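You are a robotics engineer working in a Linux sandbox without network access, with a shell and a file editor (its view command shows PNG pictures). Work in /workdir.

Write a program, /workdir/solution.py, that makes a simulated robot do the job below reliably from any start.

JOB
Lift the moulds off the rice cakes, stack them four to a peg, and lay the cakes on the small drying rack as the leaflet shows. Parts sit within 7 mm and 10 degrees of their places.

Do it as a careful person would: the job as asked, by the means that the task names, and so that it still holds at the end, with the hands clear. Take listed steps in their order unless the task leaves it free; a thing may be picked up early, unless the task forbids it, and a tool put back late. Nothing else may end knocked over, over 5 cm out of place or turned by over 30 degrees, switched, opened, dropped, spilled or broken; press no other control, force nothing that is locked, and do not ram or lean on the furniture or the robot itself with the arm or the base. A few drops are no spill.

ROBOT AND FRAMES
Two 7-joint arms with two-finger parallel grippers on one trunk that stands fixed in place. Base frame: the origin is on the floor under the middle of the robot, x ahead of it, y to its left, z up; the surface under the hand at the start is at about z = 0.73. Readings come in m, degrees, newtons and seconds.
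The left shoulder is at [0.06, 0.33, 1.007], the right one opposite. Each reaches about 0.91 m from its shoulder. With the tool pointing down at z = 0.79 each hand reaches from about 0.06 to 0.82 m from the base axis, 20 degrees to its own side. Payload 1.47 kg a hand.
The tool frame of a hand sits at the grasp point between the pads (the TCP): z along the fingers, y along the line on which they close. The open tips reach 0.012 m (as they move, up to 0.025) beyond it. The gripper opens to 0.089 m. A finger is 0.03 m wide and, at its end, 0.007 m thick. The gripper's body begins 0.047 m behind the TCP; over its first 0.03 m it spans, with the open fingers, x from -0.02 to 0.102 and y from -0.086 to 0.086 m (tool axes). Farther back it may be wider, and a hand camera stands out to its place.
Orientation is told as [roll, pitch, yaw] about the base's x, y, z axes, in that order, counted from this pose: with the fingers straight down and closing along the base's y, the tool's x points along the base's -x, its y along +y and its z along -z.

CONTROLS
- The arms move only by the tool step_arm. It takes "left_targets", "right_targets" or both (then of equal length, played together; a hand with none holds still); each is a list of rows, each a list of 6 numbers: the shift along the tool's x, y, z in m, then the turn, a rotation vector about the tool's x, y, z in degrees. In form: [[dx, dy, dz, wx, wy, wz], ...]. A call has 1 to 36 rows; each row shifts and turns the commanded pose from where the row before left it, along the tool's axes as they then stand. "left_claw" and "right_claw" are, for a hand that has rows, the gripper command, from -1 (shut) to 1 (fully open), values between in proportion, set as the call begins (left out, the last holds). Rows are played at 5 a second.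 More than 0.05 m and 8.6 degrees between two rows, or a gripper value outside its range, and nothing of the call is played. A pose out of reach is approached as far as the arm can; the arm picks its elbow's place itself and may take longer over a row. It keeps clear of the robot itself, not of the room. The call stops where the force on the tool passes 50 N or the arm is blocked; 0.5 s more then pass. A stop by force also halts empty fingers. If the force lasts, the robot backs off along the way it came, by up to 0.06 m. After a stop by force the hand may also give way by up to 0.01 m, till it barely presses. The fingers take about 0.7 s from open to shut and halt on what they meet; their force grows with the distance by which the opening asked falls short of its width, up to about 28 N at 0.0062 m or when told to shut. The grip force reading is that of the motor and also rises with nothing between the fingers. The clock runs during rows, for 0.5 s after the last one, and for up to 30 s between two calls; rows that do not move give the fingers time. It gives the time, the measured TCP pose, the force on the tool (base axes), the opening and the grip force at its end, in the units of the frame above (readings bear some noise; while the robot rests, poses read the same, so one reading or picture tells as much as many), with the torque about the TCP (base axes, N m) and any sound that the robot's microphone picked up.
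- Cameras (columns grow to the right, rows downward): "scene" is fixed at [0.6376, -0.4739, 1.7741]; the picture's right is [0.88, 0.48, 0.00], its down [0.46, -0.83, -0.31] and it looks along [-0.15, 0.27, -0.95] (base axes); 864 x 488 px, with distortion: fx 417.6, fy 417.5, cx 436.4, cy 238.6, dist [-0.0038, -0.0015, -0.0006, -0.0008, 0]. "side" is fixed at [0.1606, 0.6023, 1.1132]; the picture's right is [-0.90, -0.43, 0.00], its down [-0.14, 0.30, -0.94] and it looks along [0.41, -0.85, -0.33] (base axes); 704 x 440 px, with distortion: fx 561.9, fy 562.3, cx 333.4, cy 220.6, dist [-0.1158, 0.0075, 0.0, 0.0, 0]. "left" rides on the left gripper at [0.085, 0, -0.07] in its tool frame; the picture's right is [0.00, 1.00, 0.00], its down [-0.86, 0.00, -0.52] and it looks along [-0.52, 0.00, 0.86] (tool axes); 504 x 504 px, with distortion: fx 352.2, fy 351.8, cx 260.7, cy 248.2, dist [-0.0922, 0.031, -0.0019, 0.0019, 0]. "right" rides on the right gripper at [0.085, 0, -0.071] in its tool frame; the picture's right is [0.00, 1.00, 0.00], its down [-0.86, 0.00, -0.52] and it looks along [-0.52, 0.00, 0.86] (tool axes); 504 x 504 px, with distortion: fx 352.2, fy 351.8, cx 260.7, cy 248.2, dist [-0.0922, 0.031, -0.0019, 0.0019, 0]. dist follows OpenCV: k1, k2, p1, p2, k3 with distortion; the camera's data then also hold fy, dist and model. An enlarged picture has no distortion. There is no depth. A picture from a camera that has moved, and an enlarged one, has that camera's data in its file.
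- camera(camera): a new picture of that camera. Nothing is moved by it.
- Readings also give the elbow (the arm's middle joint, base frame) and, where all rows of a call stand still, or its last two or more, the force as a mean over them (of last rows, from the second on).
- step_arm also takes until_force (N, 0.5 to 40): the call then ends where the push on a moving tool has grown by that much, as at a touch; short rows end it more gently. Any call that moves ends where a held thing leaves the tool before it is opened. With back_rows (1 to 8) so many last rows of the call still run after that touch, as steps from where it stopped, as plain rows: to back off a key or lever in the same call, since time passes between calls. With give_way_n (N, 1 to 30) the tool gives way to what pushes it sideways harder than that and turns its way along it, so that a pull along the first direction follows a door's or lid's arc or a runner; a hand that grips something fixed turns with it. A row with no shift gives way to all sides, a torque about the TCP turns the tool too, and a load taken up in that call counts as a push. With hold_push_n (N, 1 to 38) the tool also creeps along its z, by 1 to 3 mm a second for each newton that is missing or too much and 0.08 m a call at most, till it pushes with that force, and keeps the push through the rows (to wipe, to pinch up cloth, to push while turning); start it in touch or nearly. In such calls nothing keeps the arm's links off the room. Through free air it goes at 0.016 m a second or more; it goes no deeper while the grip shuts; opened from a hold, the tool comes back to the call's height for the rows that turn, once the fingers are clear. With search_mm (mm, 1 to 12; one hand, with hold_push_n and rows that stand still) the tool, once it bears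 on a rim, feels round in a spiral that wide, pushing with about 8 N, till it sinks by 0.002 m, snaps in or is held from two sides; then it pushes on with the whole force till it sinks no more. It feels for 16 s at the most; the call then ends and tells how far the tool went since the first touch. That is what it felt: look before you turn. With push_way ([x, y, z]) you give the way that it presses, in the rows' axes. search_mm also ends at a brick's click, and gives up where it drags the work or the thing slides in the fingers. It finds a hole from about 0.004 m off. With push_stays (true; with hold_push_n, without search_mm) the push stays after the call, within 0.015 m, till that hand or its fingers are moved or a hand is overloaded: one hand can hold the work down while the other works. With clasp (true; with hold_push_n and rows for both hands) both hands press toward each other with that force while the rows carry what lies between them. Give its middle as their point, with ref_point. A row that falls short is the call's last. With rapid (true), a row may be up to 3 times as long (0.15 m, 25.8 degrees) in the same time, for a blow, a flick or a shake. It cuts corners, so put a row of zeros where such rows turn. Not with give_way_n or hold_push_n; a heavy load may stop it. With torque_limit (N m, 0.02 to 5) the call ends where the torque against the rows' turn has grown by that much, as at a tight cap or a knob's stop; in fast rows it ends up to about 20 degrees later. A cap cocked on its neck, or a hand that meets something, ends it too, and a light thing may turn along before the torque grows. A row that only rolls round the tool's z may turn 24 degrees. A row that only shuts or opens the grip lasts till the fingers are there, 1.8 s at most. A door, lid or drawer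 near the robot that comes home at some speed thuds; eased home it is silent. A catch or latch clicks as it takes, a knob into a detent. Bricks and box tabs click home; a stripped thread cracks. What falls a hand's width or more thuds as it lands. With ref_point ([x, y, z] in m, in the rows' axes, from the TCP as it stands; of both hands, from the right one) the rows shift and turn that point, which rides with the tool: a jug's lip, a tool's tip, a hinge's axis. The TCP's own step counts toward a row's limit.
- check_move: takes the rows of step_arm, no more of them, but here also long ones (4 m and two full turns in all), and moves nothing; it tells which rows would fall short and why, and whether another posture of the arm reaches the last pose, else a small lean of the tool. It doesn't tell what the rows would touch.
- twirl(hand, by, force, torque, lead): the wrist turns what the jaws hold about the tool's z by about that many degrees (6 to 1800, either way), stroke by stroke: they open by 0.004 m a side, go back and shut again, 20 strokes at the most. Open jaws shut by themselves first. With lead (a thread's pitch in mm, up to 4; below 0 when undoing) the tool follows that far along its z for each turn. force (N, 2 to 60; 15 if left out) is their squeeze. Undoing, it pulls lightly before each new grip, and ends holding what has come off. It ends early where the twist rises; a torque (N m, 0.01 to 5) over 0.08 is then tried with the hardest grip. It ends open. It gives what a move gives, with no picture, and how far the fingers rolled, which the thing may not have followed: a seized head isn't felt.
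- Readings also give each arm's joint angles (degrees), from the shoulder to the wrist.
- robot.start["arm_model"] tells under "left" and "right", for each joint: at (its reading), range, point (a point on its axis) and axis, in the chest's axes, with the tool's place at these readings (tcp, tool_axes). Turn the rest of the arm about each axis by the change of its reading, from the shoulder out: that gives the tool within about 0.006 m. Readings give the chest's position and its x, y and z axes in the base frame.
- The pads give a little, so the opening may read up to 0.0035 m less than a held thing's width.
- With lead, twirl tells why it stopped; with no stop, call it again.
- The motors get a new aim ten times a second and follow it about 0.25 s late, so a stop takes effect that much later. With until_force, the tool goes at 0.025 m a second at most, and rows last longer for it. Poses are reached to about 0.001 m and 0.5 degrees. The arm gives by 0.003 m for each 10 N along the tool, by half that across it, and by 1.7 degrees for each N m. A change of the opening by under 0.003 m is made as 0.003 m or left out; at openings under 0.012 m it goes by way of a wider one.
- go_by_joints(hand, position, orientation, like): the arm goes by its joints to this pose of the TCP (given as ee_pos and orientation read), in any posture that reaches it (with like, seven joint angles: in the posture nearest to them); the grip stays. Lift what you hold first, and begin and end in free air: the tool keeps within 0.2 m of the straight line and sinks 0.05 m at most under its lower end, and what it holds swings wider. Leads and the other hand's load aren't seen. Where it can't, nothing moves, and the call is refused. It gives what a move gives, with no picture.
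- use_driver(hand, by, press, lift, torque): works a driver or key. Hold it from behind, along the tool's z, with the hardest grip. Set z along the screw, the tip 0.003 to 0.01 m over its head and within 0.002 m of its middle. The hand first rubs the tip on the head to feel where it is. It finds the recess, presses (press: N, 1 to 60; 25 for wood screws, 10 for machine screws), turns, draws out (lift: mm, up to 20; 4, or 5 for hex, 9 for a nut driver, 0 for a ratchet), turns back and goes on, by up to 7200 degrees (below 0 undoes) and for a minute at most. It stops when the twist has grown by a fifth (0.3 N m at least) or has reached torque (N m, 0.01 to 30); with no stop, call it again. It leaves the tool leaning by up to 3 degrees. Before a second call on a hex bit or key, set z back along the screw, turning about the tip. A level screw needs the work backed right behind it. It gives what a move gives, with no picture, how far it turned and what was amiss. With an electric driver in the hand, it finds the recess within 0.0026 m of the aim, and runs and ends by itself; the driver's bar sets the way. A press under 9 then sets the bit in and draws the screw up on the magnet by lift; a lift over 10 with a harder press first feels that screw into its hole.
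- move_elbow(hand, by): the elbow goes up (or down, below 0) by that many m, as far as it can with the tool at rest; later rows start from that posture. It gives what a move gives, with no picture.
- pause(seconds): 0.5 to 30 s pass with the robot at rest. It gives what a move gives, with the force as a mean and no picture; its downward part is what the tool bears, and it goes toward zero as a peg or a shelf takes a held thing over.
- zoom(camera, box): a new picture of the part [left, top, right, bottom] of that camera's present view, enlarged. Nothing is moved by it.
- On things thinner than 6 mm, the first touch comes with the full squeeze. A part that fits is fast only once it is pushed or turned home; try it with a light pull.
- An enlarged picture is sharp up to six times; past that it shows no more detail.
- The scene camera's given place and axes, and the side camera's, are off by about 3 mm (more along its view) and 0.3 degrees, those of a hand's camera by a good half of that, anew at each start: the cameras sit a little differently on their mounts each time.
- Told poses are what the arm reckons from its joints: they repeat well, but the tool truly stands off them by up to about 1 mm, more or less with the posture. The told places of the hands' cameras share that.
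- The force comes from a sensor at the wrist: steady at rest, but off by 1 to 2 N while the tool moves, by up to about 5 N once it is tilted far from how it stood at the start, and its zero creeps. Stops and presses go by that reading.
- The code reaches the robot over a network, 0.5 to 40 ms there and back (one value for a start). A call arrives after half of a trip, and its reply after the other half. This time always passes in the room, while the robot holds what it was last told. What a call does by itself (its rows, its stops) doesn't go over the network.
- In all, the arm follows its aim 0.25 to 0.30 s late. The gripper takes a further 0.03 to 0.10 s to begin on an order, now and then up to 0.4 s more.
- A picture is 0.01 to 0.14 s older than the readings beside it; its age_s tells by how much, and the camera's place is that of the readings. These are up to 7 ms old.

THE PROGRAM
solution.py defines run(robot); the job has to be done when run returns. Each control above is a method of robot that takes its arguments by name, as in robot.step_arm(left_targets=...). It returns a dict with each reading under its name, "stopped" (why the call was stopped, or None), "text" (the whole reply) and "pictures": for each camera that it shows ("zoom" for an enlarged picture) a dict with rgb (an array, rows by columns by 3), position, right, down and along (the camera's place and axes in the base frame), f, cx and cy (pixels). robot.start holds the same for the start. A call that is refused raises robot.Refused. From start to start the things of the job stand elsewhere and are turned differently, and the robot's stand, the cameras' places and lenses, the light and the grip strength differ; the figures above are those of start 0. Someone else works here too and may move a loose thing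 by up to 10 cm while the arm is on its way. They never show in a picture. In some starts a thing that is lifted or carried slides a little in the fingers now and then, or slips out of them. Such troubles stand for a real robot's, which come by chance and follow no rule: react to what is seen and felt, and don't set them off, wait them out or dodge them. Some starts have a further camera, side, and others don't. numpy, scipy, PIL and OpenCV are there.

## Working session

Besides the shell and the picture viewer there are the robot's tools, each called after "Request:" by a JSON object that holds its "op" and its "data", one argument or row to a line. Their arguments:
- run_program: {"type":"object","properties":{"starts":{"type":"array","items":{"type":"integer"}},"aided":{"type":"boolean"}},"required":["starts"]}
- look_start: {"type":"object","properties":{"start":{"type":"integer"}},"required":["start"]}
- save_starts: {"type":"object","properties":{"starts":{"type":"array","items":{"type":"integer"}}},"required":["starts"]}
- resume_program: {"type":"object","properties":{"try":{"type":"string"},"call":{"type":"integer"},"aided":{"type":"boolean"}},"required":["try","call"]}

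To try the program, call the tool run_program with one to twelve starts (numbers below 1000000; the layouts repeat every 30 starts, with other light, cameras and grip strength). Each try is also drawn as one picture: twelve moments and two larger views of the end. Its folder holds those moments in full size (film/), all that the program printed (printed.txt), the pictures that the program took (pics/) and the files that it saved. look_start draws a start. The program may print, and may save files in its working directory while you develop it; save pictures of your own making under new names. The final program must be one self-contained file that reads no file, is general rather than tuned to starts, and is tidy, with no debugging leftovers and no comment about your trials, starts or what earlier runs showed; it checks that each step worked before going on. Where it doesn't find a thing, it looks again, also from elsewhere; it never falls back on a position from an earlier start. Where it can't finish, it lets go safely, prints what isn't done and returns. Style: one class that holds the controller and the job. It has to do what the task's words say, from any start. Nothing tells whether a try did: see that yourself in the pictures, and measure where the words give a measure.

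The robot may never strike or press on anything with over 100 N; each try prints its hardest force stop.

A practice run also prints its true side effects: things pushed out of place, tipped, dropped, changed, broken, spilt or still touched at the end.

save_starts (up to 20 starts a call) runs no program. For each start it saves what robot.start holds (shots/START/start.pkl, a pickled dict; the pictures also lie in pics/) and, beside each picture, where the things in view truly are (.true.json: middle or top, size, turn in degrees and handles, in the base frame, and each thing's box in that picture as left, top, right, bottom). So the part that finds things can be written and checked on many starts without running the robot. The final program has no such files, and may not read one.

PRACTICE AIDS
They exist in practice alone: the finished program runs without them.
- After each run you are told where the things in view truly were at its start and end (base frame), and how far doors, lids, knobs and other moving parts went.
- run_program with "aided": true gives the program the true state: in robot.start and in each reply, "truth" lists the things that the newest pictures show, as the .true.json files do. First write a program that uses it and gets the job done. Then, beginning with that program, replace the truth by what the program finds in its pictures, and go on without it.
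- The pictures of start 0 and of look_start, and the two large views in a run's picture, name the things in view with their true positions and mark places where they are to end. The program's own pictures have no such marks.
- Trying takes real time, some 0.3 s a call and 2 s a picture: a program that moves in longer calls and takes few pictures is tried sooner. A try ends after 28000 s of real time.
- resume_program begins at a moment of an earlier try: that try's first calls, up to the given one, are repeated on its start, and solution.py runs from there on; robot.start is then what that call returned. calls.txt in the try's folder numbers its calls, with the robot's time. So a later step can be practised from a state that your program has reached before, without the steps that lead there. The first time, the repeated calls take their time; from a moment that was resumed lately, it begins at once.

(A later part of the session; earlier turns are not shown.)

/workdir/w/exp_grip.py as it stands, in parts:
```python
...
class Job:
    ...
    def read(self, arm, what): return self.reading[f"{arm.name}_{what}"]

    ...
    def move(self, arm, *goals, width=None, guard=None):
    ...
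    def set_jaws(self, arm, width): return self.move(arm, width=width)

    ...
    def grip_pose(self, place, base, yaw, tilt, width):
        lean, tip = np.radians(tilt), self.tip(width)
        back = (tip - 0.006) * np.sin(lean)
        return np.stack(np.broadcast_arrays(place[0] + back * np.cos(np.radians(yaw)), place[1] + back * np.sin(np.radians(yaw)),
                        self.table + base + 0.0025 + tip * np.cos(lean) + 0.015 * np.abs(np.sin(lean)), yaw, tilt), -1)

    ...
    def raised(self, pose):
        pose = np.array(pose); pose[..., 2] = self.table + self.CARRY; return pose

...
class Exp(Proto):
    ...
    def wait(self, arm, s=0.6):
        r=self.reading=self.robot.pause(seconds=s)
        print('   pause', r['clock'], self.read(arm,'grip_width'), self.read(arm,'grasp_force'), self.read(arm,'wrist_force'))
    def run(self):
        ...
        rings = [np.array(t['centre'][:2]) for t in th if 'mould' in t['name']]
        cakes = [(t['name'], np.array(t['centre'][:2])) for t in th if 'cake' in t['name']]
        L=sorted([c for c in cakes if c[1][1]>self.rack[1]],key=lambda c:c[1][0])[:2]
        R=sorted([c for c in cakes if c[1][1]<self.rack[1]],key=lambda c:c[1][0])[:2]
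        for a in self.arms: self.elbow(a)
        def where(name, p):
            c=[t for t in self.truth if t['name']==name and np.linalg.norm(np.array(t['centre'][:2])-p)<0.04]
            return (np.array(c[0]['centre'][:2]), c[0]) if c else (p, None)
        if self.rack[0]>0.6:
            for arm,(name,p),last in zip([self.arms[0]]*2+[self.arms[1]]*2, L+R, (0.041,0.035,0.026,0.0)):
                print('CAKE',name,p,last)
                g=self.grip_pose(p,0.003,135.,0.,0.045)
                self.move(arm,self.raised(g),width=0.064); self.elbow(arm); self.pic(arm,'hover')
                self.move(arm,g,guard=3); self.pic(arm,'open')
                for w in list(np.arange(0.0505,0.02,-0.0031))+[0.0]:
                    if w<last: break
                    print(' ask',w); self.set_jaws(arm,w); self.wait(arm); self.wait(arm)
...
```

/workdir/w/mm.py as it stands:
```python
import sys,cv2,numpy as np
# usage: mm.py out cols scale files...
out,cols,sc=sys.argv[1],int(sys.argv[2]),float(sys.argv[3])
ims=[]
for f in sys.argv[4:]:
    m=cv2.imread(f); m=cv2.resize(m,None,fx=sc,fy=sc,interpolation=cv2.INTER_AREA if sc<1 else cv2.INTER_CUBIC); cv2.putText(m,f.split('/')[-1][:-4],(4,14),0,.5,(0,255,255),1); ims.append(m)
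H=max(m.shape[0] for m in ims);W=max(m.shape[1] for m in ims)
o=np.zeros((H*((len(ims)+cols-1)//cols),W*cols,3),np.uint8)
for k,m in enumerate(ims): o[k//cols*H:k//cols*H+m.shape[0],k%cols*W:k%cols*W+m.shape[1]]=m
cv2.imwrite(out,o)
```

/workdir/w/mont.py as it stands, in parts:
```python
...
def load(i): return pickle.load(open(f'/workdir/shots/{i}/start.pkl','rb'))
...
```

Request:
{"op": "run_program", "data": {
  "starts": [0,7,2],
  "aided": true
}}

```text
start 0: the program ran to its end; ended at 160 s after 135 calls; force stops 0; side effects: um white0 broken; um pink2 broken; um white2 broken; picture: runs/009_start0/film.png
truly, at the start (base frame, m): small drying rack middle [0.646, -0.18, 0.776], turned 90.0 degrees; white rice cake middle [0.477, 0.159, 0.742], turned -92.0 degrees; pink rice cake middle [0.474, 0.073, 0.742], turned -25.0 degrees; black rice cake middle [0.563, 0.156, 0.742], turned 42.0 degrees; deep ring mould middle [0.563, 0.156, 0.74], turned -92.0 degrees; white rice cake middle [0.56, 0.07, 0.742], turned 109.0 degrees; deep ring mould middle [0.56, 0.07, 0.74], turned -92.0 degrees; pink rice cake middle [0.649, 0.152, 0.742], turned 176.0 degrees; deep ring mould middle [0.649, 0.152, 0.74], turned -92.0 degrees; black rice cake middle [0.646, 0.067, 0.742], turned -117.0 degrees; deep ring mould middle [0.646, 0.067, 0.74], turned -92.0 degrees; pink rice cake middle [0.533, -0.43, 0.742], turned -55.0 degrees; white rice cake middle [0.522, -0.515, 0.742], turned 12.0 degrees; white rice cake middle [0.618, -0.441, 0.742], turned 79.0 degrees; deep ring mould middle [0.618, -0.441, 0.74], turned -97.0 degrees; black rice cake middle [0.608, -0.526, 0.742], turned 146.0 degrees
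truly, at the end (base frame, m): small drying rack middle [0.646, -0.18, 0.776], turned 90.0 degrees; white rice cake middle [0.478, 0.159, 0.742], turned -93.0 degrees; pink rice cake middle [0.487, 0.096, 0.742], turned -27.0 degrees; black rice cake middle [0.562, 0.155, 0.742], turned 42.0 degrees; deep ring mould middle [0.562, 0.155, 0.74], turned -92.0 degrees; white rice cake middle [0.559, 0.069, 0.742], turned 109.0 degrees; deep ring mould middle [0.559, 0.069, 0.74], turned -92.0 degrees; pink rice cake middle [0.648, 0.152, 0.742], turned 176.0 degrees; deep ring mould middle [0.648, 0.152, 0.74], turned -92.0 degrees; black rice cake middle [0.645, 0.066, 0.742], turned -117.0 degrees; deep ring mould middle [0.645, 0.066, 0.74], turned -92.0 degrees; pink rice cake middle [0.534, -0.431, 0.742], turned -56.0 degrees; white rice cake middle [0.522, -0.516, 0.742], turned 11.0 degrees; white rice cake middle [0.619, -0.441, 0.742], turned 79.0 degrees; deep ring mould middle [0.619, -0.441, 0.74], turned -97.0 degrees; black rice cake middle [0.608, -0.526, 0.742], turned 146.0 degrees
r t=134.9 rt=2.6 n=1 [  0.5331  -0.4298   0.759  135.      -0.1   ] err [-0.4 -0.2  0.7] 0.0 F[0.3, -0.1, 0.3] w0.036 g5.2 J[-25.1, 23.3, 12.9, 125.4, -9.5, 32.2, 39.9] el[0.213, -0.3891, 1.2561] rel147  
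   pause 136.0 0.036 5.3 [0.3, -0.1, 0.4]
   pause 137.1 0.036 5.0 [0.3, -0.1, 0.4]
 ask 0.03190000000000001
  mv r t=138.6 rt=3.4 n=1 [  0.5331  -0.4298   0.759  135.      -0.1   ] err [-0.3 -0.2  0.7] 0.0 F[-0.4, -0.2, 2.7] w0.0344 g8.5 J[-25.1, 23.3, 12.9, 125.4, -9.5, 32.2, 39.9] el[0.213, -0.3891, 1.2561] rel147  
   pause 139.7 0.0344 8.6 [-0.3, -0.1, 2.5]
   pause 140.8 0.0344 8.1 [-0.1, -0.1, 2.6]
 ask 0.028800000000000013
  mv r t=142.3 rt=2.5 n=1 [  0.5331  -0.4298   0.759  135.      -0.1   ] err [-0.1 -0.2  0.8] 0.1 F[-0.4, -0.1, 2.9] w0.0323 g12.2 J[-25.1, 23.3, 12.9, 125.3, -9.5, 32.3, 39.9] el[0.213, -0.3891, 1.2561] rel147  
   pause 143.5 0.0323 12.6 [-0.3, -0.1, 2.9]
   pause 144.6 0.0323 12.5 [-0.2, -0.1, 2.8]
 ask 0.025700000000000014
  mv r t=146.1 rt=3.6 n=1 [  0.5331  -0.4298   0.759  135.      -0.1   ] err [ 0.3 -0.2  1.2] 0.1 F[-0.4, -0.1, 2.9] w0.0293 g11.6 J[-25.1, 23.3, 12.9, 125.3, -9.6, 32.3, 39.9] el[0.213, -0.388, 1.2562] rel147  
   pause 147.2 0.0293 12.6 [-0.2, -0.2, 2.8]
   pause 148.3 0.0293 12.4 [-0.2, 0.0, 2.8]
 ask 0.022600000000000016
  mv r t=149.8 rt=1.7 n=1 [  0.5331  -0.4298   0.759  135.      -0.1   ] err [ 0.5 -0.2  1.2] 0.1 F[-0.3, -0.1, 2.7] w0.0267 g14.3 J[-25.0, 23.4, 12.9, 125.3, -9.6, 32.3, 40.0] el[0.213, -0.388, 1.2562] rel147  
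   pause 150.9 0.0267 14.6 [-0.3, -0.1, 2.7]
   pause 152.1 0.0267 14.6 [-0.2, 0.0, 2.7]
 ask 0.0
  mv r t=153.4 rt=2.2 n=1 [  0.5331  -0.4298   0.759  135.      -0.1   ] err [ 0.3 -0.5  1.3] 0.1 F[0.2, 0.2, 3.1] w0.0224 g21.3 J[-25.1, 23.3, 12.9, 125.4, -9.5, 32.2, 39.8] el[0.212, -0.3892, 1.2561] rel147  
   pause 154.5 0.0209 27.6 [0.4, 0.3, 3.0]
   pause 155.7 0.0192 23.1 [0.4, 0.3, 3.0]
  mv r t=156.9 rt=1.7 n=1 [  0.5331  -0.4298   0.759  135.      -0.1   ] err [-0.1  0.  -0.1] 0.1 F[0.2, 0.1, 0.0] w0.064 g0.0 J[-25.1, 23.4, 12.9, 125.3, -9.4, 32.3, 39.9] el[0.2131, -0.389, 1.255] rel147  
   pause 158.0 0.064 0.0 [0.1, 0.1, 0.0]
{'name': 'pink rice cake', 'centre': [0.534, -0.431, 0.742], 'size': [0.05, 0.05, 0.018], 'yaw': -56.0, 'tilt': 0, 'foot_top_z': [0.733, 0.751]}
  mv r t=159.6 rt=1.4 n=5 [  0.533  -0.43    0.86  135.      0.   ] err [-0.5  0.1  0.7] 0.1 F[0.1, 0.2, 0.2] w0.064 g0.0 J[-26.4, 10.8, 14.9, 122.7, -3.7, 47.0, 35.9] el[0.16, -0.3649, 1.2852] rel147

start 7: the program ran to its end; ended at 509 s after 264 calls; force stops 0; side effects: none; picture: runs/009_start7/film.png
truly, at the start (base frame, m): small drying rack middle [0.558, -0.186, 0.776], turned -172.0 degrees; white rice cake middle [0.558, 0.232, 0.742], turned -93.0 degrees; pink rice cake middle [0.553, 0.146, 0.742], turned -26.0 degrees; black rice cake middle [0.644, 0.227, 0.742], turned 41.0 degrees; deep ring mould middle [0.644, 0.227, 0.74], turned -93.0 degrees; white rice cake middle [0.639, 0.141, 0.742], turned 108.0 degrees; deep ring mould middle [0.639, 0.141, 0.74], turned -93.0 degrees; pink rice cake middle [0.73, 0.222, 0.742], turned 175.0 degrees; deep ring mould middle [0.73, 0.222, 0.74], turned -93.0 degrees; black rice cake middle [0.725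, 0.136, 0.742], turned -118.0 degrees; deep ring mould middle [0.725, 0.136, 0.74], turned -93.0 degrees; pink rice cake middle [0.476, -0.453, 0.742], turned -47.0 degrees; white rice cake middle [0.477, -0.539, 0.742], turned 20.0 degrees; white rice cake middle [0.562, -0.452, 0.742], turned 87.0 degrees; deep ring mould middle [0.562, -0.452, 0.74], turned -89.0 degrees; black rice cake middle [0.563, -0.538, 0.742], turned 154.0 degrees
truly, at the end (base frame, m): small drying rack middle [0.558, -0.186, 0.776], turned -172.0 degrees; white rice cake middle [0.558, 0.232, 0.742], turned -93.0 degrees; pink rice cake middle [0.553, 0.146, 0.742], turned -26.0 degrees; black rice cake middle [0.644, 0.227, 0.742], turned 41.0 degrees; deep ring mould middle [0.644, 0.227, 0.74], turned -93.0 degrees; white rice cake middle [0.639, 0.141, 0.742], turned 108.0 degrees; deep ring mould middle [0.639, 0.141, 0.74], turned -93.0 degrees; pink rice cake middle [0.73, 0.222, 0.742], turned 175.0 degrees; deep ring mould middle [0.73, 0.222, 0.74], turned -93.0 degrees; black rice cake middle [0.725, 0.136, 0.742], turned -118.0 degrees; deep ring mould middle [0.725, 0.136, 0.74], turned -93.0 degrees; pink rice cake middle [0.473, -0.454, 0.742], turned -55.0 degrees; white rice cake middle [0.472, -0.52, 0.742], turned 11.0 degrees; white rice cake middle [0.562, -0.452, 0.742], turned 87.0 degrees; deep ring mould middle [0.562, -0.452, 0.74], turned -89.0 degrees; black rice cake middle [0.563, -0.538, 0.742], turned 154.0 degrees
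0.441, 1.2709] rel159  
  mv r t=485.8 rt=1.3 n=1 [  0.4647  -0.5137   0.7633 135.      15.    ] err [-1.1  1.6 -1.6] 0.2 F[-0.5, -0.4, 1.0] w0.0584 g0.1 J[-66.8, 19.0, 37.5, 141.1, -60.8, 16.9, 70.2] el[0.142, -0.441, 1.2709] rel159  
  mv r t=487.4 rt=1.8 n=5 [  0.4647  -0.5137   0.86   135.      15.    ] err [-1.2  2.2 -1.5] 0.2 F[-0.5, -0.3, 0.6] w0.0584 g0.1 J[-81.3, -5.5, 58.9, 145.0, -2.9, 23.9, 25.4] el[0.1041, -0.3221, 1.301] rel159  
  mv r t=488.8 rt=1.2 n=3 [  0.4646  -0.5136   0.86   135.      15.    ] err [-0.5  1.3 -1.4] 0.2 F[-0.4, -0.3, 0.8] w0.0644 g0.1 J[-81.4, -5.2, 59.0, 144.9, -3.4, 23.9, 25.7] el[0.1051, -0.3229, 1.301] rel159  
TRY 23 0.041 15 {'name': 'white rice cake', 'centre': [0.469, -0.517, 0.742], 'size': [0.05, 0.05, 0.018], 'yaw': 11.0, 'tilt': 0, 'foot_top_z': [0.733, 0.75]}
  mv r t=490.1 rt=1.0 n=3 [  0.4656  -0.5136   0.86   135.      15.    ] err [-1.5  1.3 -1.4] 0.2 F[-0.4, -0.3, 0.8] w0.0644 g0.0 J[-81.4, -5.2, 59.0, 144.9, -3.4, 23.9, 25.7] el[0.1051, -0.3229, 1.301] rel159  
  mv r t=494.9 rt=3.7 n=21 [  0.4656  -0.5136   0.7631 135.      15.    ] err [-1.4  2.1 -2.7] 0.2 F[-0.4, -0.2, 0.8] w0.0644 g0.1 J[-68.1, 19.7, 38.8, 140.8, -62.3, 17.5, 71.4] el[0.142, -0.445, 1.269] rel159  
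  mv r t=495.9 rt=2.5 n=1 [  0.4642  -0.5115   0.7604 135.2     15.1   ] err [0.  0.  0.2] 0.0 F[-0.6, -0.1, 1.4] w0.0428 g3.5 J[-68.1, 19.7, 38.9, 140.8, -62.2, 17.5, 71.3] el[0.142, -0.445, 1.269] rel159  
   pause 497.0 0.0508 0.1 [-0.4, -0.1, 0.7]
  mv r t=501.4 rt=5.6 n=19 [  0.4656  -0.5136   0.86   135.      15.    ] err [-0.2 -0.6  0.5] 0.2 F[-0.4, -0.1, 0.3] w0.0416 g2.5 J[-81.2, -5.0, 58.6, 144.3, -4.0, 24.4, 26.3] el[0.1048, -0.3252, 1.3009] rel159  
HELD True {'name': 'white rice cake', 'centre': [0.471, -0.52, 0.841], 'size': [0.05, 0.05, 0.018], 'yaw': 11.0, 'tilt': 0, 'foot_top_z': [0.832, 0.85]}
  mv r t=506.2 rt=7.1 n=21 [  0.4656  -0.5136   0.7636 135.      15.    ] err [ 0.9 -1.2 -0.5] 0.2 F[-0.5, -0.3, 0.5] w0.0416 g1.8 J[-68.2, 19.7, 39.1, 140.4, -60.9, 17.9, 70.3] el[0.142, -0.4449, 1.269] rel159  
  mv r t=507.2 rt=1.5 n=1 [  0.4656  -0.5136   0.7636 135.      15.    ] err [ 0.8 -1.3 -0.5] 0.2 F[-0.5, -0.4, 0.8] w0.0584 g0.1 J[-68.2, 19.7, 39.1, 140.4, -60.9, 17.9, 70.3] el[0.142, -0.4449, 1.269] rel159  
  mv r t=508.8 rt=1.9 n=5 [  0.4656  -0.5136   0.86   135.      15.    ] err [ 0.5 -1.  -0.6] 0.1 F[-0.3, -0.6, 0.9] w0.0584 g0.1 J[-84.0, -4.9, 61.4, 144.2, -4.0, 24.2, 26.3] el[0.1061, -0.325, 1.3008] rel159

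start 2: the program ran to its end; ended at 496 s after 264 calls; force stops 0; side effects: none; picture: runs/009_start2/film.png
truly, at the start (base frame, m): small drying rack middle [0.546, -0.197, 0.776], turned -93.0 degrees; white rice cake middle [0.411, 0.153, 0.742], turned -80.0 degrees; pink rice cake middle [0.426, 0.068, 0.742], turned -13.0 degrees; black rice cake middle [0.496, 0.168, 0.742], turned 54.0 degrees; deep ring mould middle [0.496, 0.168, 0.74], turned -80.0 degrees; white rice cake middle [0.51, 0.083, 0.742], turned 121.0 degrees; deep ring mould middle [0.51, 0.083, 0.74], turned -80.0 degrees; pink rice cake middle [0.581, 0.182, 0.742], turned -172.0 degrees; deep ring mould middle [0.581, 0.182, 0.74], turned -80.0 degrees; black rice cake middle [0.595, 0.097, 0.742], turned -105.0 degrees; deep ring mould middle [0.595, 0.097, 0.74], turned -80.0 degrees; pink rice cake middle [0.444, -0.504, 0.742], turned -48.0 degrees; white rice cake middle [0.444, -0.59, 0.742], turned 19.0 degrees; white rice cake middle [0.53, -0.503, 0.742], turned 86.0 degrees; deep ring mould middle [0.53, -0.503, 0.74], turned -90.0 degrees; black rice cake middle [0.53, -0.589, 0.742], turned 153.0 degrees
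truly, at the end (base frame, m): small drying rack middle [0.546, -0.197, 0.776], turned -93.0 degrees; white rice cake middle [0.411, 0.153, 0.742], turned -80.0 degrees; pink rice cake middle [0.426, 0.068, 0.742], turned -13.0 degrees; black rice cake middle [0.496, 0.168, 0.742], turned 54.0 degrees; deep ring mould middle [0.496, 0.168, 0.74], turned -80.0 degrees; white rice cake middle [0.51, 0.083, 0.742], turned 121.0 degrees; deep ring mould middle [0.51, 0.083, 0.74], turned -80.0 degrees; pink rice cake middle [0.581, 0.182, 0.742], turned -172.0 degrees; deep ring mould middle [0.581, 0.182, 0.74], turned -80.0 degrees; black rice cake middle [0.595, 0.097, 0.742], turned -105.0 degrees; deep ring mould middle [0.595, 0.097, 0.74], turned -80.0 degrees; pink rice cake middle [0.444, -0.51, 0.742], turned -56.0 degrees; white rice cake middle [0.446, -0.595, 0.742], turned 14.0 degrees; white rice cake middle [0.53, -0.504, 0.742], turned 86.0 degrees; deep ring mould middle [0.53, -0.504, 0.74], turned -90.0 degrees; black rice cake middle [0.53, -0.59, 0.742], turned 153.0 degrees
[-38.2, 15.7, 1.8, 143.0, -20.5, 7.0, 28.3] el[0.1629, -0.409, 1.275] rel169  
  mv r t=475.1 rt=1.8 n=5 [  0.4397  -0.5887   0.86   135.      15.    ] err [-0.2  1.1 -0.4] 0.3 F[-1.6, -0.3, -0.4] w0.0584 g0.0 J[-42.5, -0.5, 8.8, 142.2, -6.5, 23.7, 16.7] el[0.1022, -0.3579, 1.3001] rel169  
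  mv r t=476.5 rt=1.2 n=3 [  0.4396  -0.5886   0.86   135.      15.    ] err [-0.1  0.9 -1.4] 0.3 F[-1.7, -0.4, -0.4] w0.0643 g0.1 J[-42.5, -0.3, 8.8, 142.3, -6.6, 23.5, 16.8] el[0.1022, -0.3579, 1.3001] rel169  
TRY 23 0.041 15 {'name': 'white rice cake', 'centre': [0.445, -0.594, 0.742], 'size': [0.05, 0.05, 0.018], 'yaw': 15.0, 'tilt': 0, 'foot_top_z': [0.733, 0.75]}
  mv r t=477.7 rt=1.1 n=3 [  0.4416  -0.5906   0.86   135.      15.    ] err [-0.4 -0.1 -1.6] 0.3 F[-1.4, -0.2, -0.5] w0.0643 g0.1 J[-42.6, 0.3, 8.7, 141.6, -6.7, 23.6, 16.6] el[0.1051, -0.3601, 1.3001] rel169  
  mv r t=482.4 rt=4.6 n=21 [  0.4416  -0.5906   0.7631 135.      15.    ] err [-1.   1.5 -1.9] 0.3 F[-1.4, -0.5, -0.6] w0.0643 g0.0 J[-37.5, 16.2, 1.2, 142.7, -19.9, 6.8, 27.9] el[0.1649, -0.41, 1.274] rel169  
  mv r t=483.6 rt=2.8 n=1 [  0.4416  -0.5906   0.7631 135.      15.    ] err [-0.6  1.2 -1.4] 0.3 F[-1.1, -0.4, 0.2] w0.0429 g3.2 J[-37.5, 16.1, 1.2, 142.6, -19.9, 6.9, 27.8] el[0.1651, -0.409, 1.274] rel169  
   pause 484.7 0.0429 3.0 [-1.1, -0.5, 0.5]
  mv r t=489.1 rt=6.2 n=19 [  0.4416  -0.5906   0.86   135.      15.    ] err [-0.6  0.7 -1.2] 0.3 F[-1.1, -0.4, -0.8] w0.0429 g3.3 J[-42.5, 0.1, 8.6, 141.7, -6.6, 23.6, 16.6] el[0.1039, -0.3599, 1.3001] rel169  
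HELD True {'name': 'white rice cake', 'centre': [0.445, -0.594, 0.839], 'size': [0.05, 0.05, 0.018], 'yaw': 14.0, 'tilt': 0, 'foot_top_z': [0.83, 0.847]}
  mv r t=494.0 rt=6.8 n=21 [  0.4416  -0.5906   0.7636 135.      15.    ] err [ 0.5  0.3 -1.9] 0.3 F[-1.2, -0.1, -0.7] w0.0429 g3.3 J[-37.6, 16.3, 1.3, 142.3, -19.6, 7.0, 27.6] el[0.1661, -0.4102, 1.273] rel169 stopped in row 21 (right hand): the force on the tool changed by as much as was asked; the commanded pose now lies on the row's line, as far along as the tool got 
  mv r t=494.7 rt=1.3 n=1 [  0.4421  -0.5903   0.7617 135.2     14.9   ] err [0. 0. 0.] 0.2 F[-1.2, -0.1, -0.7] w0.0576 g0.0 J[-37.6, 16.3, 1.3, 142.3, -19.6, 7.0, 27.6] el[0.1661, -0.4102, 1.273] rel169  
  mv r t=496.3 rt=2.0 n=5 [  0.4421  -0.5903   0.86   135.2     14.9   ] err [-0.1  0.6 -0.4] 0.2 F[-1.4, -0.2, -0.4] w0.0576 g0.0 J[-41.9, 0.1, 8.1, 141.5, -6.6, 23.9, 16.7] el[0.1043, -0.36, 1.3001] rel169
```

```bash
cd /workdir; grep -vE '^  mv' runs/009_start0/printed.txt | cut -c1-260 | awk '/pause/{printf "%s/%s ", $3,$4; next}{print ""; printf "%s ", $0}' | head -70; python3 - <<'E'
import re
for s in (7,2):
    L=open(f'runs/009_start{s}/printed.txt').read().split('\n')
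    print('\n==',s); cur=None
    for l in L:
        if l.startswith('ELBOW'): print(l[:300])
        if l.startswith('TRY'):
            if cur: print(cur)
            cur=' '.join(l.split()[:4])+': '
        m=re.search(r"n=(\d+).* w([\d.]+) g([\d.-]+) J",l)
        if m and cur and float(m.group(2))<0.056: cur+=f"{float(m.group(2))*1000:.1f}/{m.group(3)}{'*' if 'left the tool' in l else ''} "
        if 'pause' in l and cur: cur+='P'+l.split()[2]+'/'+l.split()[3]+' '
        if l.startswith('HELD'): cur+=l.split()[1]+' '+l[l.find("'tilt'"):]+' '
    print(cur)
E
```

```text
ELBOW 0.7 0.9 [0.4599, 0.0466, 1.0095] [ 0.4599  0.0465  1.0095 -0.1     0.    ] [0.1, 0.0, -0.1] [29.1, 2.6, 6.4, 106.8, -0.4, 70.6, -144.5] [0.1141, 0.293, 1.2969] chest axes: [[1.0, 0.0, 0.0], [0.0, 1.0, 0.0], [0.0, 0.0, 1.0]] 
ELBOW 0.7 1.9 [0.4496, -0.4568, 1.0163] [ 0.4496 -0.4569  1.0164  0.      0.    ] [0.0, 0.0, 0.0] [-66.5, -18.5, 42.8, 122.3, 13.1, 72.0, 150.7] [0.0698, -0.2639, 1.297] chest axes: [[1.0, 0.0, 0.0], [0.0, 1.0, 0.0], [0.0, 0.0, 1.0]] 
CAKE pink rice cake [0.474 0.073] 0.041 
ELBOW 1.7 7.3 [0.4742, 0.0736, 0.8596] [  0.474   0.073   0.86  135.      0.   ] [0.1, 0.1, 134.9] [31.6, 11.2, 0.1, 122.0, 0.1, 46.8, -13.4] [0.1521, 0.2729, 1.284] chest axes: [[1.0, 0.0, 0.0], [0.0, 1.0, 0.0], [0.0, 0.0, 1.0]] 
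 ask 0.0505 0.0504/0.4 0.0504/0.5 
 ask 0.047400000000000005 0.0476/1.2 0.0476/1.4 
 ask 0.044300000000000006 0.0452/1.0 0.0448/0.9 
 ask 0.04120000000000001 0.0412/1.2 0.0412/1.1 0.0644/0.1 
{'name': 'pink rice cake', 'centre': [0.487, 0.096, 0.742], 'size': [0.05, 0.05, 0.018], 'yaw': -27.0, 'tilt': 0, 'foot_top_z': [0.733, 0.75]} 
CAKE white rice cake [0.477 0.159] 0.035 
ELBOW 0.7 32.1 [0.4762, 0.1589, 0.8602] [  0.477   0.159   0.86  135.      0.   ] [0.1, 0.0, 135.0] [24.9, 4.9, -2.6, 130.1, 0.5, 45.1, -23.0] [0.1309, 0.2999, 1.294] chest axes: [[1.0, 0.0, 0.0], [0.0, 1.0, 0.0], [0.0, 0.0, 1.0]] 
 ask 0.0505 0.0504/0.1 0.0504/0.0 
 ask 0.047400000000000005 0.0476/0.7 0.0476/0.8 
 ask 0.044300000000000006 0.0452/1.8 0.0452/2.0 
 ask 0.04120000000000001 0.0428/0.1 0.042/1.9 
 ask 0.03810000000000001 0.0392/2.6 0.0392/2.9 
 ask 0.03500000000000001 0.0388/0.1 0.0356/1.9 0.064/0.0 
{'name': 'white rice cake', 'centre': [0.478, 0.159, 0.742], 'size': [0.05, 0.05, 0.018], 'yaw': -93.0, 'tilt': 0, 'foot_top_z': [0.733, 0.751]} 
ELBOW 1.7 66.2 [0.45, 0.45, 1.0001] [  0.45   0.45   1.   135.     0.  ] [0.0, -0.1, 135.1] [6.4, -13.9, -21.4, 125.0, -5.5, 68.1, -57.3] [0.0388, 0.352, 1.303] chest axes: [[1.0, 0.0, 0.0], [0.0, 1.0, 0.0], [0.0, 0.0, 1.0]] 
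CAKE white rice cake [ 0.522 -0.515] 0.026 
ELBOW 2.2 72.1 [0.5219, -0.5149, 0.8597] [  0.522  -0.515   0.86  135.      0.   ] [0.0, -0.1, 135.0] [-35.9, 13.4, 14.7, 119.5, -4.6, 47.7, 26.5] [0.1629, -0.3881, 1.2798] chest axes: [[1.0, 0.0, 0.0], [0.0, 1.0, 0.0001], [0.0, -0.0001, 1.0]] 
 ask 0.0505 0.05/0.0 0.05/0.0 
 ask 0.047400000000000005 0.0472/0.7 0.0472/1.2 
 ask 0.044300000000000006 0.0448/1.9 0.0448/1.7 
 ask 0.04120000000000001 0.0412/4.8 0.042/2.1 
 ask 0.03810000000000001 0.0368/19.4 0.0388/2.9 
 ask 0.03500000000000001 0.0356/3.9 0.0356/3.5 
 ask 0.03190000000000001 0.0336/7.0 0.0336/7.3 
 ask 0.028800000000000013 0.0312/8.9 0.0312/8.8 0.0636/0.0 
{'name': 'white rice cake', 'centre': [0.522, -0.516, 0.742], 'size': [0.05, 0.05, 0.018], 'yaw': 11.0, 'tilt': 0, 'foot_top_z': [0.733, 0.751]} 
CAKE pink rice cake [ 0.533 -0.43 ] 0.0 
ELBOW 1.6 111.3 [0.533, -0.4301, 0.8599] [  0.533  -0.43    0.86  135.      0.   ] [0.0, 0.0, 135.0] [-27.9, 11.0, 16.4, 122.8, -4.2, 46.8, 36.1] [0.16, -0.3659, 1.285] chest axes: [[1.0, 0.0, 0.0], [0.0, 1.0, 0.0], [0.0, 0.0, 1.0]] 
 ask 0.0505 0.0508/0.0 0.0508/0.0 
 ask 0.047400000000000005 0.048/0.8 0.048/0.8 
 ask 0.044300000000000006 0.0435/2.4 0.0435/2.0 
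 ask 0.04120000000000001 0.042/2.8 0.042/2.2 
 ask 0.03810000000000001 0.0392/0.5 0.048/0.2 
 ask 0.03500000000000001 0.036/5.3 0.036/5.0 
 ask 0.03190000000000001 0.0344/8.6 0.0344/8.1 
 ask 0.028800000000000013 0.0323/12.6 0.0323/12.5 
 ask 0.025700000000000014 0.0293/12.6 0.0293/12.4 
 ask 0.022600000000000016 0.0267/14.6 0.0267/14.6 
 ask 0.0 0.0209/27.6 0.0192/23.1 0.064/0.0 
{'name': 'pink rice cake', 'centre': [0.534, -0.431, 0.742], 'size': [0.05, 0.05, 0.018], 'yaw': -56.0, 'tilt': 0, 'foot_top_z': [0.733, 0.751]} 
== 7
ELBOW 0.8 0.9 [0.5017, 0.0112, 1.0283] [0.5017 0.0112 1.0283 0.     0.    ] [-0.1, 0.1, 0.0] [14.3, 14.3, 24.9, 90.4, -6.1, 76.7, -140.0] [0.1691, 0.2791, 1.2791] chest axes: [[1.0, 0.0, 0.0], [0.0, 1.0, 0.0], [0.0, 0.0, 1.0]]
ELBOW 0.8 2.0 [0.4706, -0.3838, 1.0496] [ 0.4706 -0.3839  1.0497  0.      0.    ] [-0.1, 0.0, 0.0] [-46.4, -15.7, 34.1, 116.6, 8.9, 76.6, 164.7] [0.0551, -0.282, 1.3008] chest axes: [[1.0, 0.0, 0.0], [0.0, 1.0, 0.0], [0.0, 0.0, 1.0]]
TRY 0 0.045 0: 45.6/1.5 P0.0456/1.8 45.6/1.2 True 'tilt': 0, 'foot_top_z': [0.834, 0.851]} 45.6/1.3 
TRY 1 0.043 0: 43.6/3.2 P0.044/2.6 44.0/3.4 True 'tilt': 0, 'foot_top_z': [0.833, 0.851]} 44.0/2.7 
TRY 2 0.041 0: 42.4/3.9 P0.0424/3.6 42.4/4.4 True 'tilt': 0, 'foot_top_z': [0.832, 0.85]} 42.4/4.2 
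TRY 3 0.045 15: 45.6/1.4 P0.0456/1.4 45.6/1.5 True 'tilt': 0, 'foot_top_z': [0.83, 0.847]} 45.6/1.0 
TRY 4 0.043 15: 43.6/2.3 P0.0436/3.0 43.6/1.9 True 'tilt': 0, 'foot_top_z': [0.83, 0.847]} 43.6/3.0 
TRY 5 0.041 15: 42.4/15.7 P0.0412/3.2 41.2/2.9 True 'tilt': 0, 'foot_top_z': [0.829, 0.847]} 41.2/2.1 
TRY 6 0.045 0: 45.6/1.6 P0.0456/1.7 45.6/1.7 True 'tilt': 0, 'foot_top_z': [0.833, 0.851]} 45.6/1.3 
TRY 7 0.043 0: 45.6/5.8* P0.0436/0.9 44.0/3.0 True 'tilt': 0, 'foot_top_z': [0.833, 0.851]} 43.6/2.1 
TRY 8 0.041 0: 42.0/4.6 P0.0424/4.3 42.0/3.7 True 'tilt': 0, 'foot_top_z': [0.833, 0.851]} 42.4/4.3 
TRY 9 0.045 15: 45.6/2.3 P0.0456/1.1 45.6/1.6 True 'tilt': 0, 'foot_top_z': [0.83, 0.848]} 45.6/1.3 
TRY 10 0.043 15: 44.0/2.8 P0.044/2.3 43.6/2.9 True 'tilt': 0, 'foot_top_z': [0.832, 0.849]} 43.6/2.5 
TRY 11 0.041 15: 42.8/3.5 P0.0428/3.9 42.8/3.1 True 'tilt': 0, 'foot_top_z': [0.83, 0.847]} 42.8/3.5 
TRY 12 0.045 0: 40.8/14.4 P0.0452/0.6 45.2/0.4* False 'tilt': 0, 'foot_top_z': [0.744, 0.762]} 
TRY 13 0.043 0: 43.2/1.2 P0.0432/1.5 43.2/1.4 True 'tilt': 0, 'foot_top_z': [0.833, 0.85]} 43.2/1.7* 
TRY 14 0.041 0: 42.0/2.3 P0.042/2.1 42.0/1.7 True 'tilt': 0, 'foot_top_z': [0.832, 0.849]} 42.0/1.8 
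TRY 15 0.045 15: 45.2/0.7 P0.0452/1.3 45.2/0.8 True 'tilt': 0, 'foot_top_z': [0.83, 0.848]} 45.2/0.6 
TRY 16 0.043 15: 43.2/1.5 P0.0432/1.3 43.2/0.8 True 'tilt': 0, 'foot_top_z': [0.83, 0.847]} 43.2/0.9 
TRY 17 0.041 15: 41.6/2.2 P0.0416/2.1 41.6/1.8 True 'tilt': 0, 'foot_top_z': [0.83, 0.847]} 41.6/1.4 
TRY 18 0.045 0: 45.6/1.6 P0.0456/1.3 45.6/1.7 True 'tilt': 1, 'foot_top_z': [0.833, 0.852]} 45.6/1.2 
TRY 19 0.043 0: 44.4/3.1 P0.0444/2.8 42.8/0.0* False 'tilt': 0, 'foot_top_z': [0.733, 0.75]} 
TRY 20 0.041 0: 42.4/3.7 P0.0424/3.6 42.4/3.4 True 'tilt': 0, 'foot_top_z': [0.833, 0.851]} 42.4/3.3 
TRY 21 0.045 15: 45.6/1.2 P0.0456/1.4 45.6/1.0 True 'tilt': 7, 'foot_top_z': [0.824, 0.849]} 45.6/1.2 
TRY 22 0.043 15: 43.6/2.5 P0.0436/2.4 43.6/1.8 True 'tilt': 0, 'foot_top_z': [0.83, 0.847]} 43.6/1.9 
TRY 23 0.041 15: 42.8/3.5 P0.0508/0.1 41.6/2.5 True 'tilt': 0, 'foot_top_z': [0.832, 0.85]} 41.6/1.8 

== 2
ELBOW 0.8 0.9 [0.4624, 0.0151, 1.0174] [0.4624 0.0151 1.0174 0.     0.    ] [0.0, 0.0, 0.0] [24.8, 6.6, 14.1, 100.9, -1.7, 72.7, -140.7] [0.131, 0.2828, 1.2919] chest axes: [[1.0, 0.0, 0.0], [0.0, 1.0, 0.0], [0.0, 0.0, 1.0]]
ELBOW 1.0 2.1 [0.3945, -0.5161, 1.066] [ 0.3945 -0.516   1.066   0.     -0.1   ] [0.0, -0.1, 0.0] [-39.1, -19.0, 8.4, 119.7, 2.8, 79.1, 148.3] [0.029, -0.2953, 1.301] chest axes: [[1.0, 0.0, 0.0], [0.0, 1.0, 0.0], [0.0, 0.0, 1.0]]
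TRY 0 0.045 0: 45.6/2.3 P0.0456/1.6 45.6/1.6 True 'tilt': 0, 'foot_top_z': [0.833, 0.85]} 45.6/1.1 
TRY 1 0.043 0: 44.0/3.6 P0.044/3.0 44.0/2.7 True 'tilt': 0, 'foot_top_z': [0.833, 0.85]} 44.0/3.0 
TRY 2 0.041 0: 43.2/3.0 P0.0419/2.6 41.9/2.9* False 'tilt': 0, 'foot_top_z': [0.743, 0.761]} 
TRY 3 0.045 15: 45.1/1.4 P0.0451/1.1 45.1/0.7 True 'tilt': 0, 'foot_top_z': [0.83, 0.848]} 45.1/1.2* 
TRY 4 0.043 15: 43.5/2.4 P0.0435/1.4 43.5/1.8 True 'tilt': 0, 'foot_top_z': [0.83, 0.847]} 43.5/1.6 
TRY 5 0.041 15: 41.6/3.1 P0.0419/3.6 41.6/1.9 True 'tilt': 0, 'foot_top_z': [0.831, 0.848]} 41.6/2.6 
TRY 6 0.045 0: 45.6/2.1 P0.0451/1.1 45.1/1.8 True 'tilt': 0, 'foot_top_z': [0.833, 0.85]} 45.1/1.7 
TRY 7 0.043 0: 44.5/2.7 P0.0445/2.4 44.5/2.7 True 'tilt': 0, 'foot_top_z': [0.833, 0.851]} 44.5/2.7 
TRY 8 0.041 0: 42.9/4.7 P0.0429/3.2 42.9/3.1 True 'tilt': 0, 'foot_top_z': [0.832, 0.85]} 42.9/3.4 
TRY 9 0.045 15: 46.1/1.7 P0.0456/1.6 45.1/1.3 True 'tilt': 0, 'foot_top_z': [0.83, 0.847]} 45.1/0.9 
TRY 10 0.043 15: 44.0/2.1 P0.044/2.2 44.0/1.8 True 'tilt': 0, 'foot_top_z': [0.829, 0.847]} 44.0/2.5 
TRY 11 0.041 15: 42.9/3.9 P0.0429/3.9 42.4/3.1 True 'tilt': 0, 'foot_top_z': [0.828, 0.846]} 42.4/3.4 
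TRY 12 0.045 0: 45.6/0.9 P0.0467/0.4 44.8/0.0* False 'tilt': 0, 'foot_top_z': [0.733, 0.751]} 
TRY 13 0.043 0: 43.5/1.1 P0.0435/1.7 43.5/1.6 True 'tilt': 0, 'foot_top_z': [0.833, 0.851]} 43.5/1.1 
TRY 14 0.041 0: 42.4/2.3 P0.0419/2.4 41.9/2.3 True 'tilt': 0, 'foot_top_z': [0.832, 0.85]} 41.9/3.0 
TRY 15 0.045 15: 45.1/1.1 P0.0451/0.7 45.1/1.1 True 'tilt': 0, 'foot_top_z': [0.83, 0.848]} 45.1/1.2 
TRY 16 0.043 15: 43.5/1.2 P0.0432/1.7 43.2/1.2 True 'tilt': 0, 'foot_top_z': [0.83, 0.848]} 43.2/1.6* 
TRY 17 0.041 15: 41.9/2.4 P0.0419/2.1 41.9/2.3 True 'tilt': 0, 'foot_top_z': [0.829, 0.847]} 41.9/2.5 
TRY 18 0.045 0: 46.1/2.1 P0.0461/2.2 45.6/2.2 True 'tilt': 0, 'foot_top_z': [0.832, 0.85]} 45.6/1.5 
TRY 19 0.043 0: 44.0/3.8 P0.044/3.0 43.5/3.6 True 'tilt': 0, 'foot_top_z': [0.832, 0.85]} 44.0/2.7 
TRY 20 0.041 0: 42.4/4.5 P0.0424/4.3 42.4/3.6 True 'tilt': 0, 'foot_top_z': [0.832, 0.85]} 42.4/3.7 
TRY 21 0.045 15: 45.6/1.9 P0.0456/1.6 45.6/1.5 True 'tilt': 0, 'foot_top_z': [0.829, 0.847]} 45.6/1.8 
TRY 22 0.043 15: 43.5/2.8 P0.0435/2.4 43.5/3.0 True 'tilt': 0, 'foot_top_z': [0.83, 0.848]} 43.5/2.3 
TRY 23 0.041 15: 42.9/3.2 P0.0429/3.0 42.9/3.3 True 'tilt': 0, 'foot_top_z': [0.83, 0.847]} 42.9/3.3 
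```

```bash
cd /workdir; python3 w/mm.py w/a.png 5 0.7 runs/009_start0/00[1-9]_*.png runs/009_start0/01[0-5]_*.png; python3 - <<'E'
import pickle,glob
for f in sorted(glob.glob('runs/009_start0/*.pkl'))[:6]:
    p=pickle.load(open(f,'rb')); print(f,p['cur']['clock'],[(t['centre'],t['tilt']) for t in p['truth'] if 'pink' in t['name']])
for f in sorted(glob.glob('runs/008_start7/*.pkl'))[66:76]:
    p=pickle.load(open(f,'rb')); print(f,p['cur']['clock'],[(t['centre'],t['tilt']) for t in p['truth'] if 'pink' in t['name']])
E
grep -h 'left the tool' runs/009_start[72]/printed.txt | sed 's/J\[.*rel//' | cut -c1-220
```

```text
runs/009_start0/001_hover.pkl 7.3 [([0.474, 0.073, 0.742], 0), ([0.649, 0.152, 0.742], 0), ([0.533, -0.43, 0.742], 0)]
runs/009_start0/002_open.pkl 12.0 [([0.49, 0.099, 0.741], 0), ([0.649, 0.152, 0.742], 0), ([0.533, -0.43, 0.742], 0)]
runs/009_start0/003_grip.pkl 25.9 [([0.487, 0.095, 0.74], 0), ([0.648, 0.152, 0.742], 0), ([0.533, -0.43, 0.742], 0)]
runs/009_start0/004_open2.pkl 28.0 [([0.487, 0.096, 0.742], 0), ([0.648, 0.152, 0.742], 0), ([0.533, -0.43, 0.742], 0)]
runs/009_start0/005_after.pkl 29.6 [([0.487, 0.096, 0.742], 0), ([0.648, 0.152, 0.742], 0), ([0.533, -0.43, 0.742], 0)]
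runs/009_start0/006_hover.pkl 32.1 [([0.487, 0.096, 0.742], 0), ([0.648, 0.152, 0.742], 0), ([0.533, -0.43, 0.742], 0)]
runs/008_start7/067_after.pkl 280.0 [([0.553, 0.146, 0.742], 0), ([0.73, 0.222, 0.742], 0), ([0.476, -0.453, 0.742], 0)]
runs/008_start7/068_hover.pkl 283.8 [([0.553, 0.146, 0.742], 0), ([0.73, 0.222, 0.742], 0), ([0.476, -0.453, 0.742], 0)]
runs/008_start7/069_grip.pkl 289.6 [([0.553, 0.146, 0.742], 0), ([0.729, 0.222, 0.742], 1), ([0.476, -0.453, 0.742], 0)]
runs/008_start7/070_carry.pkl 293.5 [([0.553, 0.146, 0.742], 0), ([0.542, -0.119, 0.84], 1), ([0.476, -0.453, 0.742], 0)]
runs/008_start7/071_low.pkl 294.5 [([0.553, 0.146, 0.742], 0), ([0.543, -0.118, 0.837], 1), ([0.476, -0.453, 0.742], 0)]
runs/008_start7/072_after.pkl 296.5 [([0.553, 0.146, 0.742], 0), ([0.54, -0.116, 0.763], 27), ([0.476, -0.453, 0.742], 0)]
runs/008_start7/073_hover.pkl 299.3 [([0.553, 0.146, 0.742], 0), ([0.54, -0.116, 0.763], 27), ([0.476, -0.453, 0.742], 0)]
runs/008_start7/074_grip.pkl 304.6 [([0.559, 0.168, 0.741], 0), ([0.54, -0.116, 0.763], 27), ([0.476, -0.453, 0.742], 0)]
runs/008_start7/075_carry.pkl 307.8 [([0.558, 0.168, 0.742], 0), ([0.54, -0.116, 0.763], 27), ([0.476, -0.453, 0.742], 0)]
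runs/008_start7/076_low.pkl 308.6 [([0.558, 0.168, 0.742], 0), ([0.54, -0.116, 0.763], 27), ([0.476, -0.453, 0.742], 0)]
  mv r t=57.7 rt=1.1 n=19 [  0.444  -0.504   0.86  135.      0.   ] err [ -0.2   0.  -90.6] 0.1 F[0.1, 0.3, 0.9] w0.0419 g2.9 159 stopped in row 1 (right hand): the held thing left the tool; the commanded pose is now the
  mv r t=78.8 rt=6.3 n=21 [  0.4397  -0.5007   0.7631 135.      15.    ] err [-1.1  0.3 -1.3] 0.1 F[-1.4, -0.4, -0.5] w0.0451 g1.2 159 stopped in row 21 (right hand): the held thing left the tool; the commanded pose is n
  mv r t=261.6 rt=2.1 n=19 [  0.445  -0.508   0.86  135.      0.   ] err [-0.8 11.2 -0.4] 0.1 F[-0.1, 0.0, 0.2] w0.0448 g0.0 160 stopped in row 5 (right hand): the held thing left the tool; the commanded pose is now the 
  mv r t=345.7 rt=7.3 n=21 [  0.4397  -0.5057   0.7633 135.      15.    ] err [-0.6  0.3 -0.3] 0.3 F[-1.6, -0.2, 0.3] w0.0432 g1.6 160 stopped in row 21 (right hand): the held thing left the tool; the commanded pose is n
  mv r t=166.1 rt=4.2 n=1 [  0.476   -0.539    0.7598 135.       0.    ] err [-0.5 -0.3 -1. ] 0.2 F[0.0, 0.1, 0.1] w0.0456 g5.8 162 stopped in row 1 (right hand): the held thing left the tool; the commanded pose is now t
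  mv r t=276.7 rt=1.2 n=19 [  0.474  -0.454   0.86  135.      0.   ] err [ -0.6  -0.3 -90. ] 0.1 F[-0.2, -0.4, -0.1] w0.0452 g0.4 152 stopped in row 1 (right hand): the held thing left the tool; the commanded pose is now
  mv r t=298.6 rt=5.9 n=21 [  0.473   -0.454    0.7603 135.       0.    ] err [ 0.3  0.6 -0.7] 0.2 F[-0.1, -0.2, 0.3] w0.0432 g1.7 152 stopped in row 21 (right hand): the held thing left the tool; the commanded pose is n
  mv r t=420.7 rt=3.5 n=19 [  0.479  -0.541   0.86  135.      0.   ] err [  0.5 101.3  -3.1] 0.1 F[-0.3, -0.2, 0.3] w0.0428 g0.0 162 stopped in row 8 (right hand): the held thing left the tool; the commanded pose is now 
```

View /workdir/w/a.png

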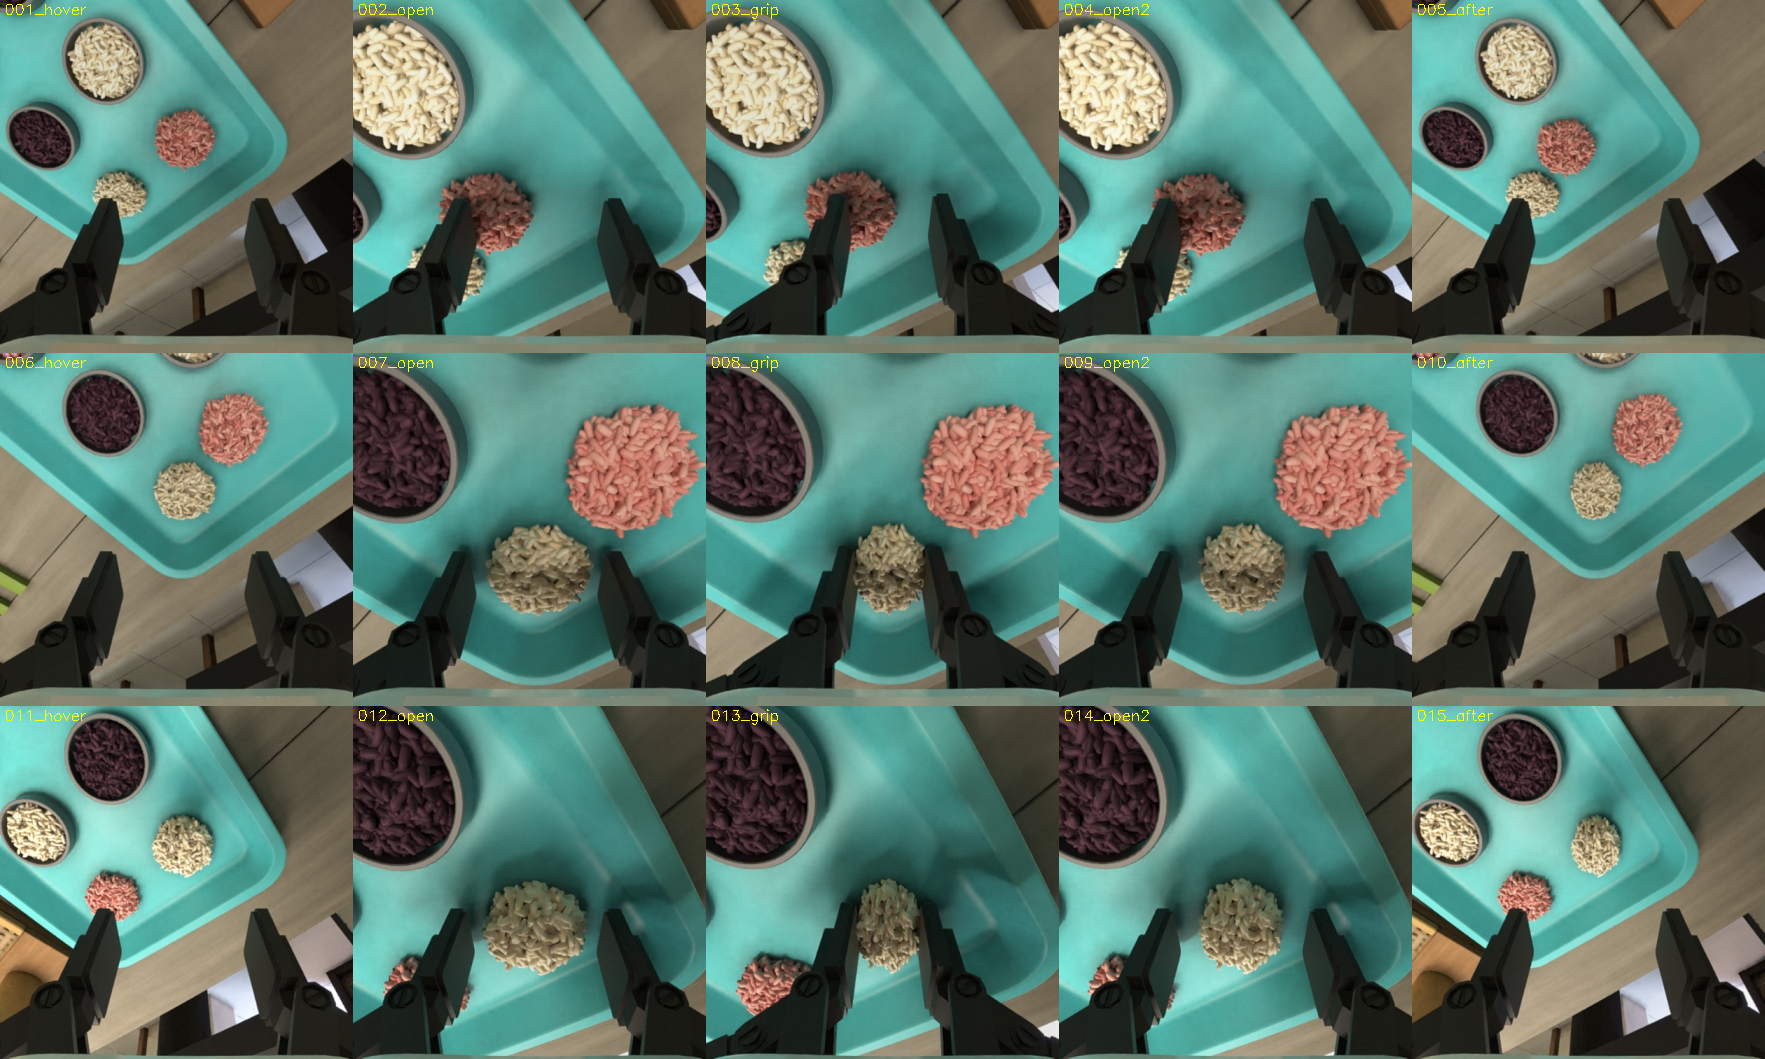

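```bash
cd /workdir; python3 - <<'E'
s=open('w/exp_grip.py').read()
i=s.index("        if self.rack[0]>0.6:")
s=s[:i]+'''        arm=self.arms[1]; name,p=R[1]
        self.pic=self.look
        cfg=[(w,d) for d in (0,-0.0015,0.005) for w in (0.047,0.045,0.043,0.041)]
        np.random.default_rng(int(self.rack[0]*1000)).shuffle(cfg)
        self.move(arm,self.raised(self.grip_pose(p,0.003,135.,0,0.045)),width=0.066)
        self.move(arm,self.grip_pose(p,0.028,135.,0,0.045))
        for w,d in cfg:
            n=0
            while n<24:
                self.look(arm); p,t=where(name,p)
                g=self.grip_pose(p,0.003+d,135.,0,w); up=g+[0,0,0.022,0,0]
                print('TRY',w,d,t)
                self.move(arm,up); self.move(arm,g,guard=3); self.set_jaws(arm,w); self.wait(arm,0.5); self.wait(arm,0.5)
                print('AIR')
                self.move(arm,g+[0,0,0.008,0,0]); n+=2
                while n<24:
                    self.move(arm,g+[0,0.004*(n%2),0.008,0,0]); n+=1
                    if self.read(arm,'grasp_force')<0.35:
                        self.look(arm); t=where(name,p)[1]
                        if t['foot_top_z'][0]<0.7345: print('DROP',t); break
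                self.look(arm); print('END',where(name,p)[1])
                self.move(arm,g+[0,0,0.001,0,0],guard=4); self.set_jaws(arm,0.066); self.move(arm,up)
    def look(self, arm):
        self.truth=self.robot.camera(camera=arm.name)['truth']
def run(robot):
    Exp(robot).run()
'''
open('solution.py','w').write(s); open('w/exp_grip2.py','w').write(s)
E
```

```text
(no output)
```

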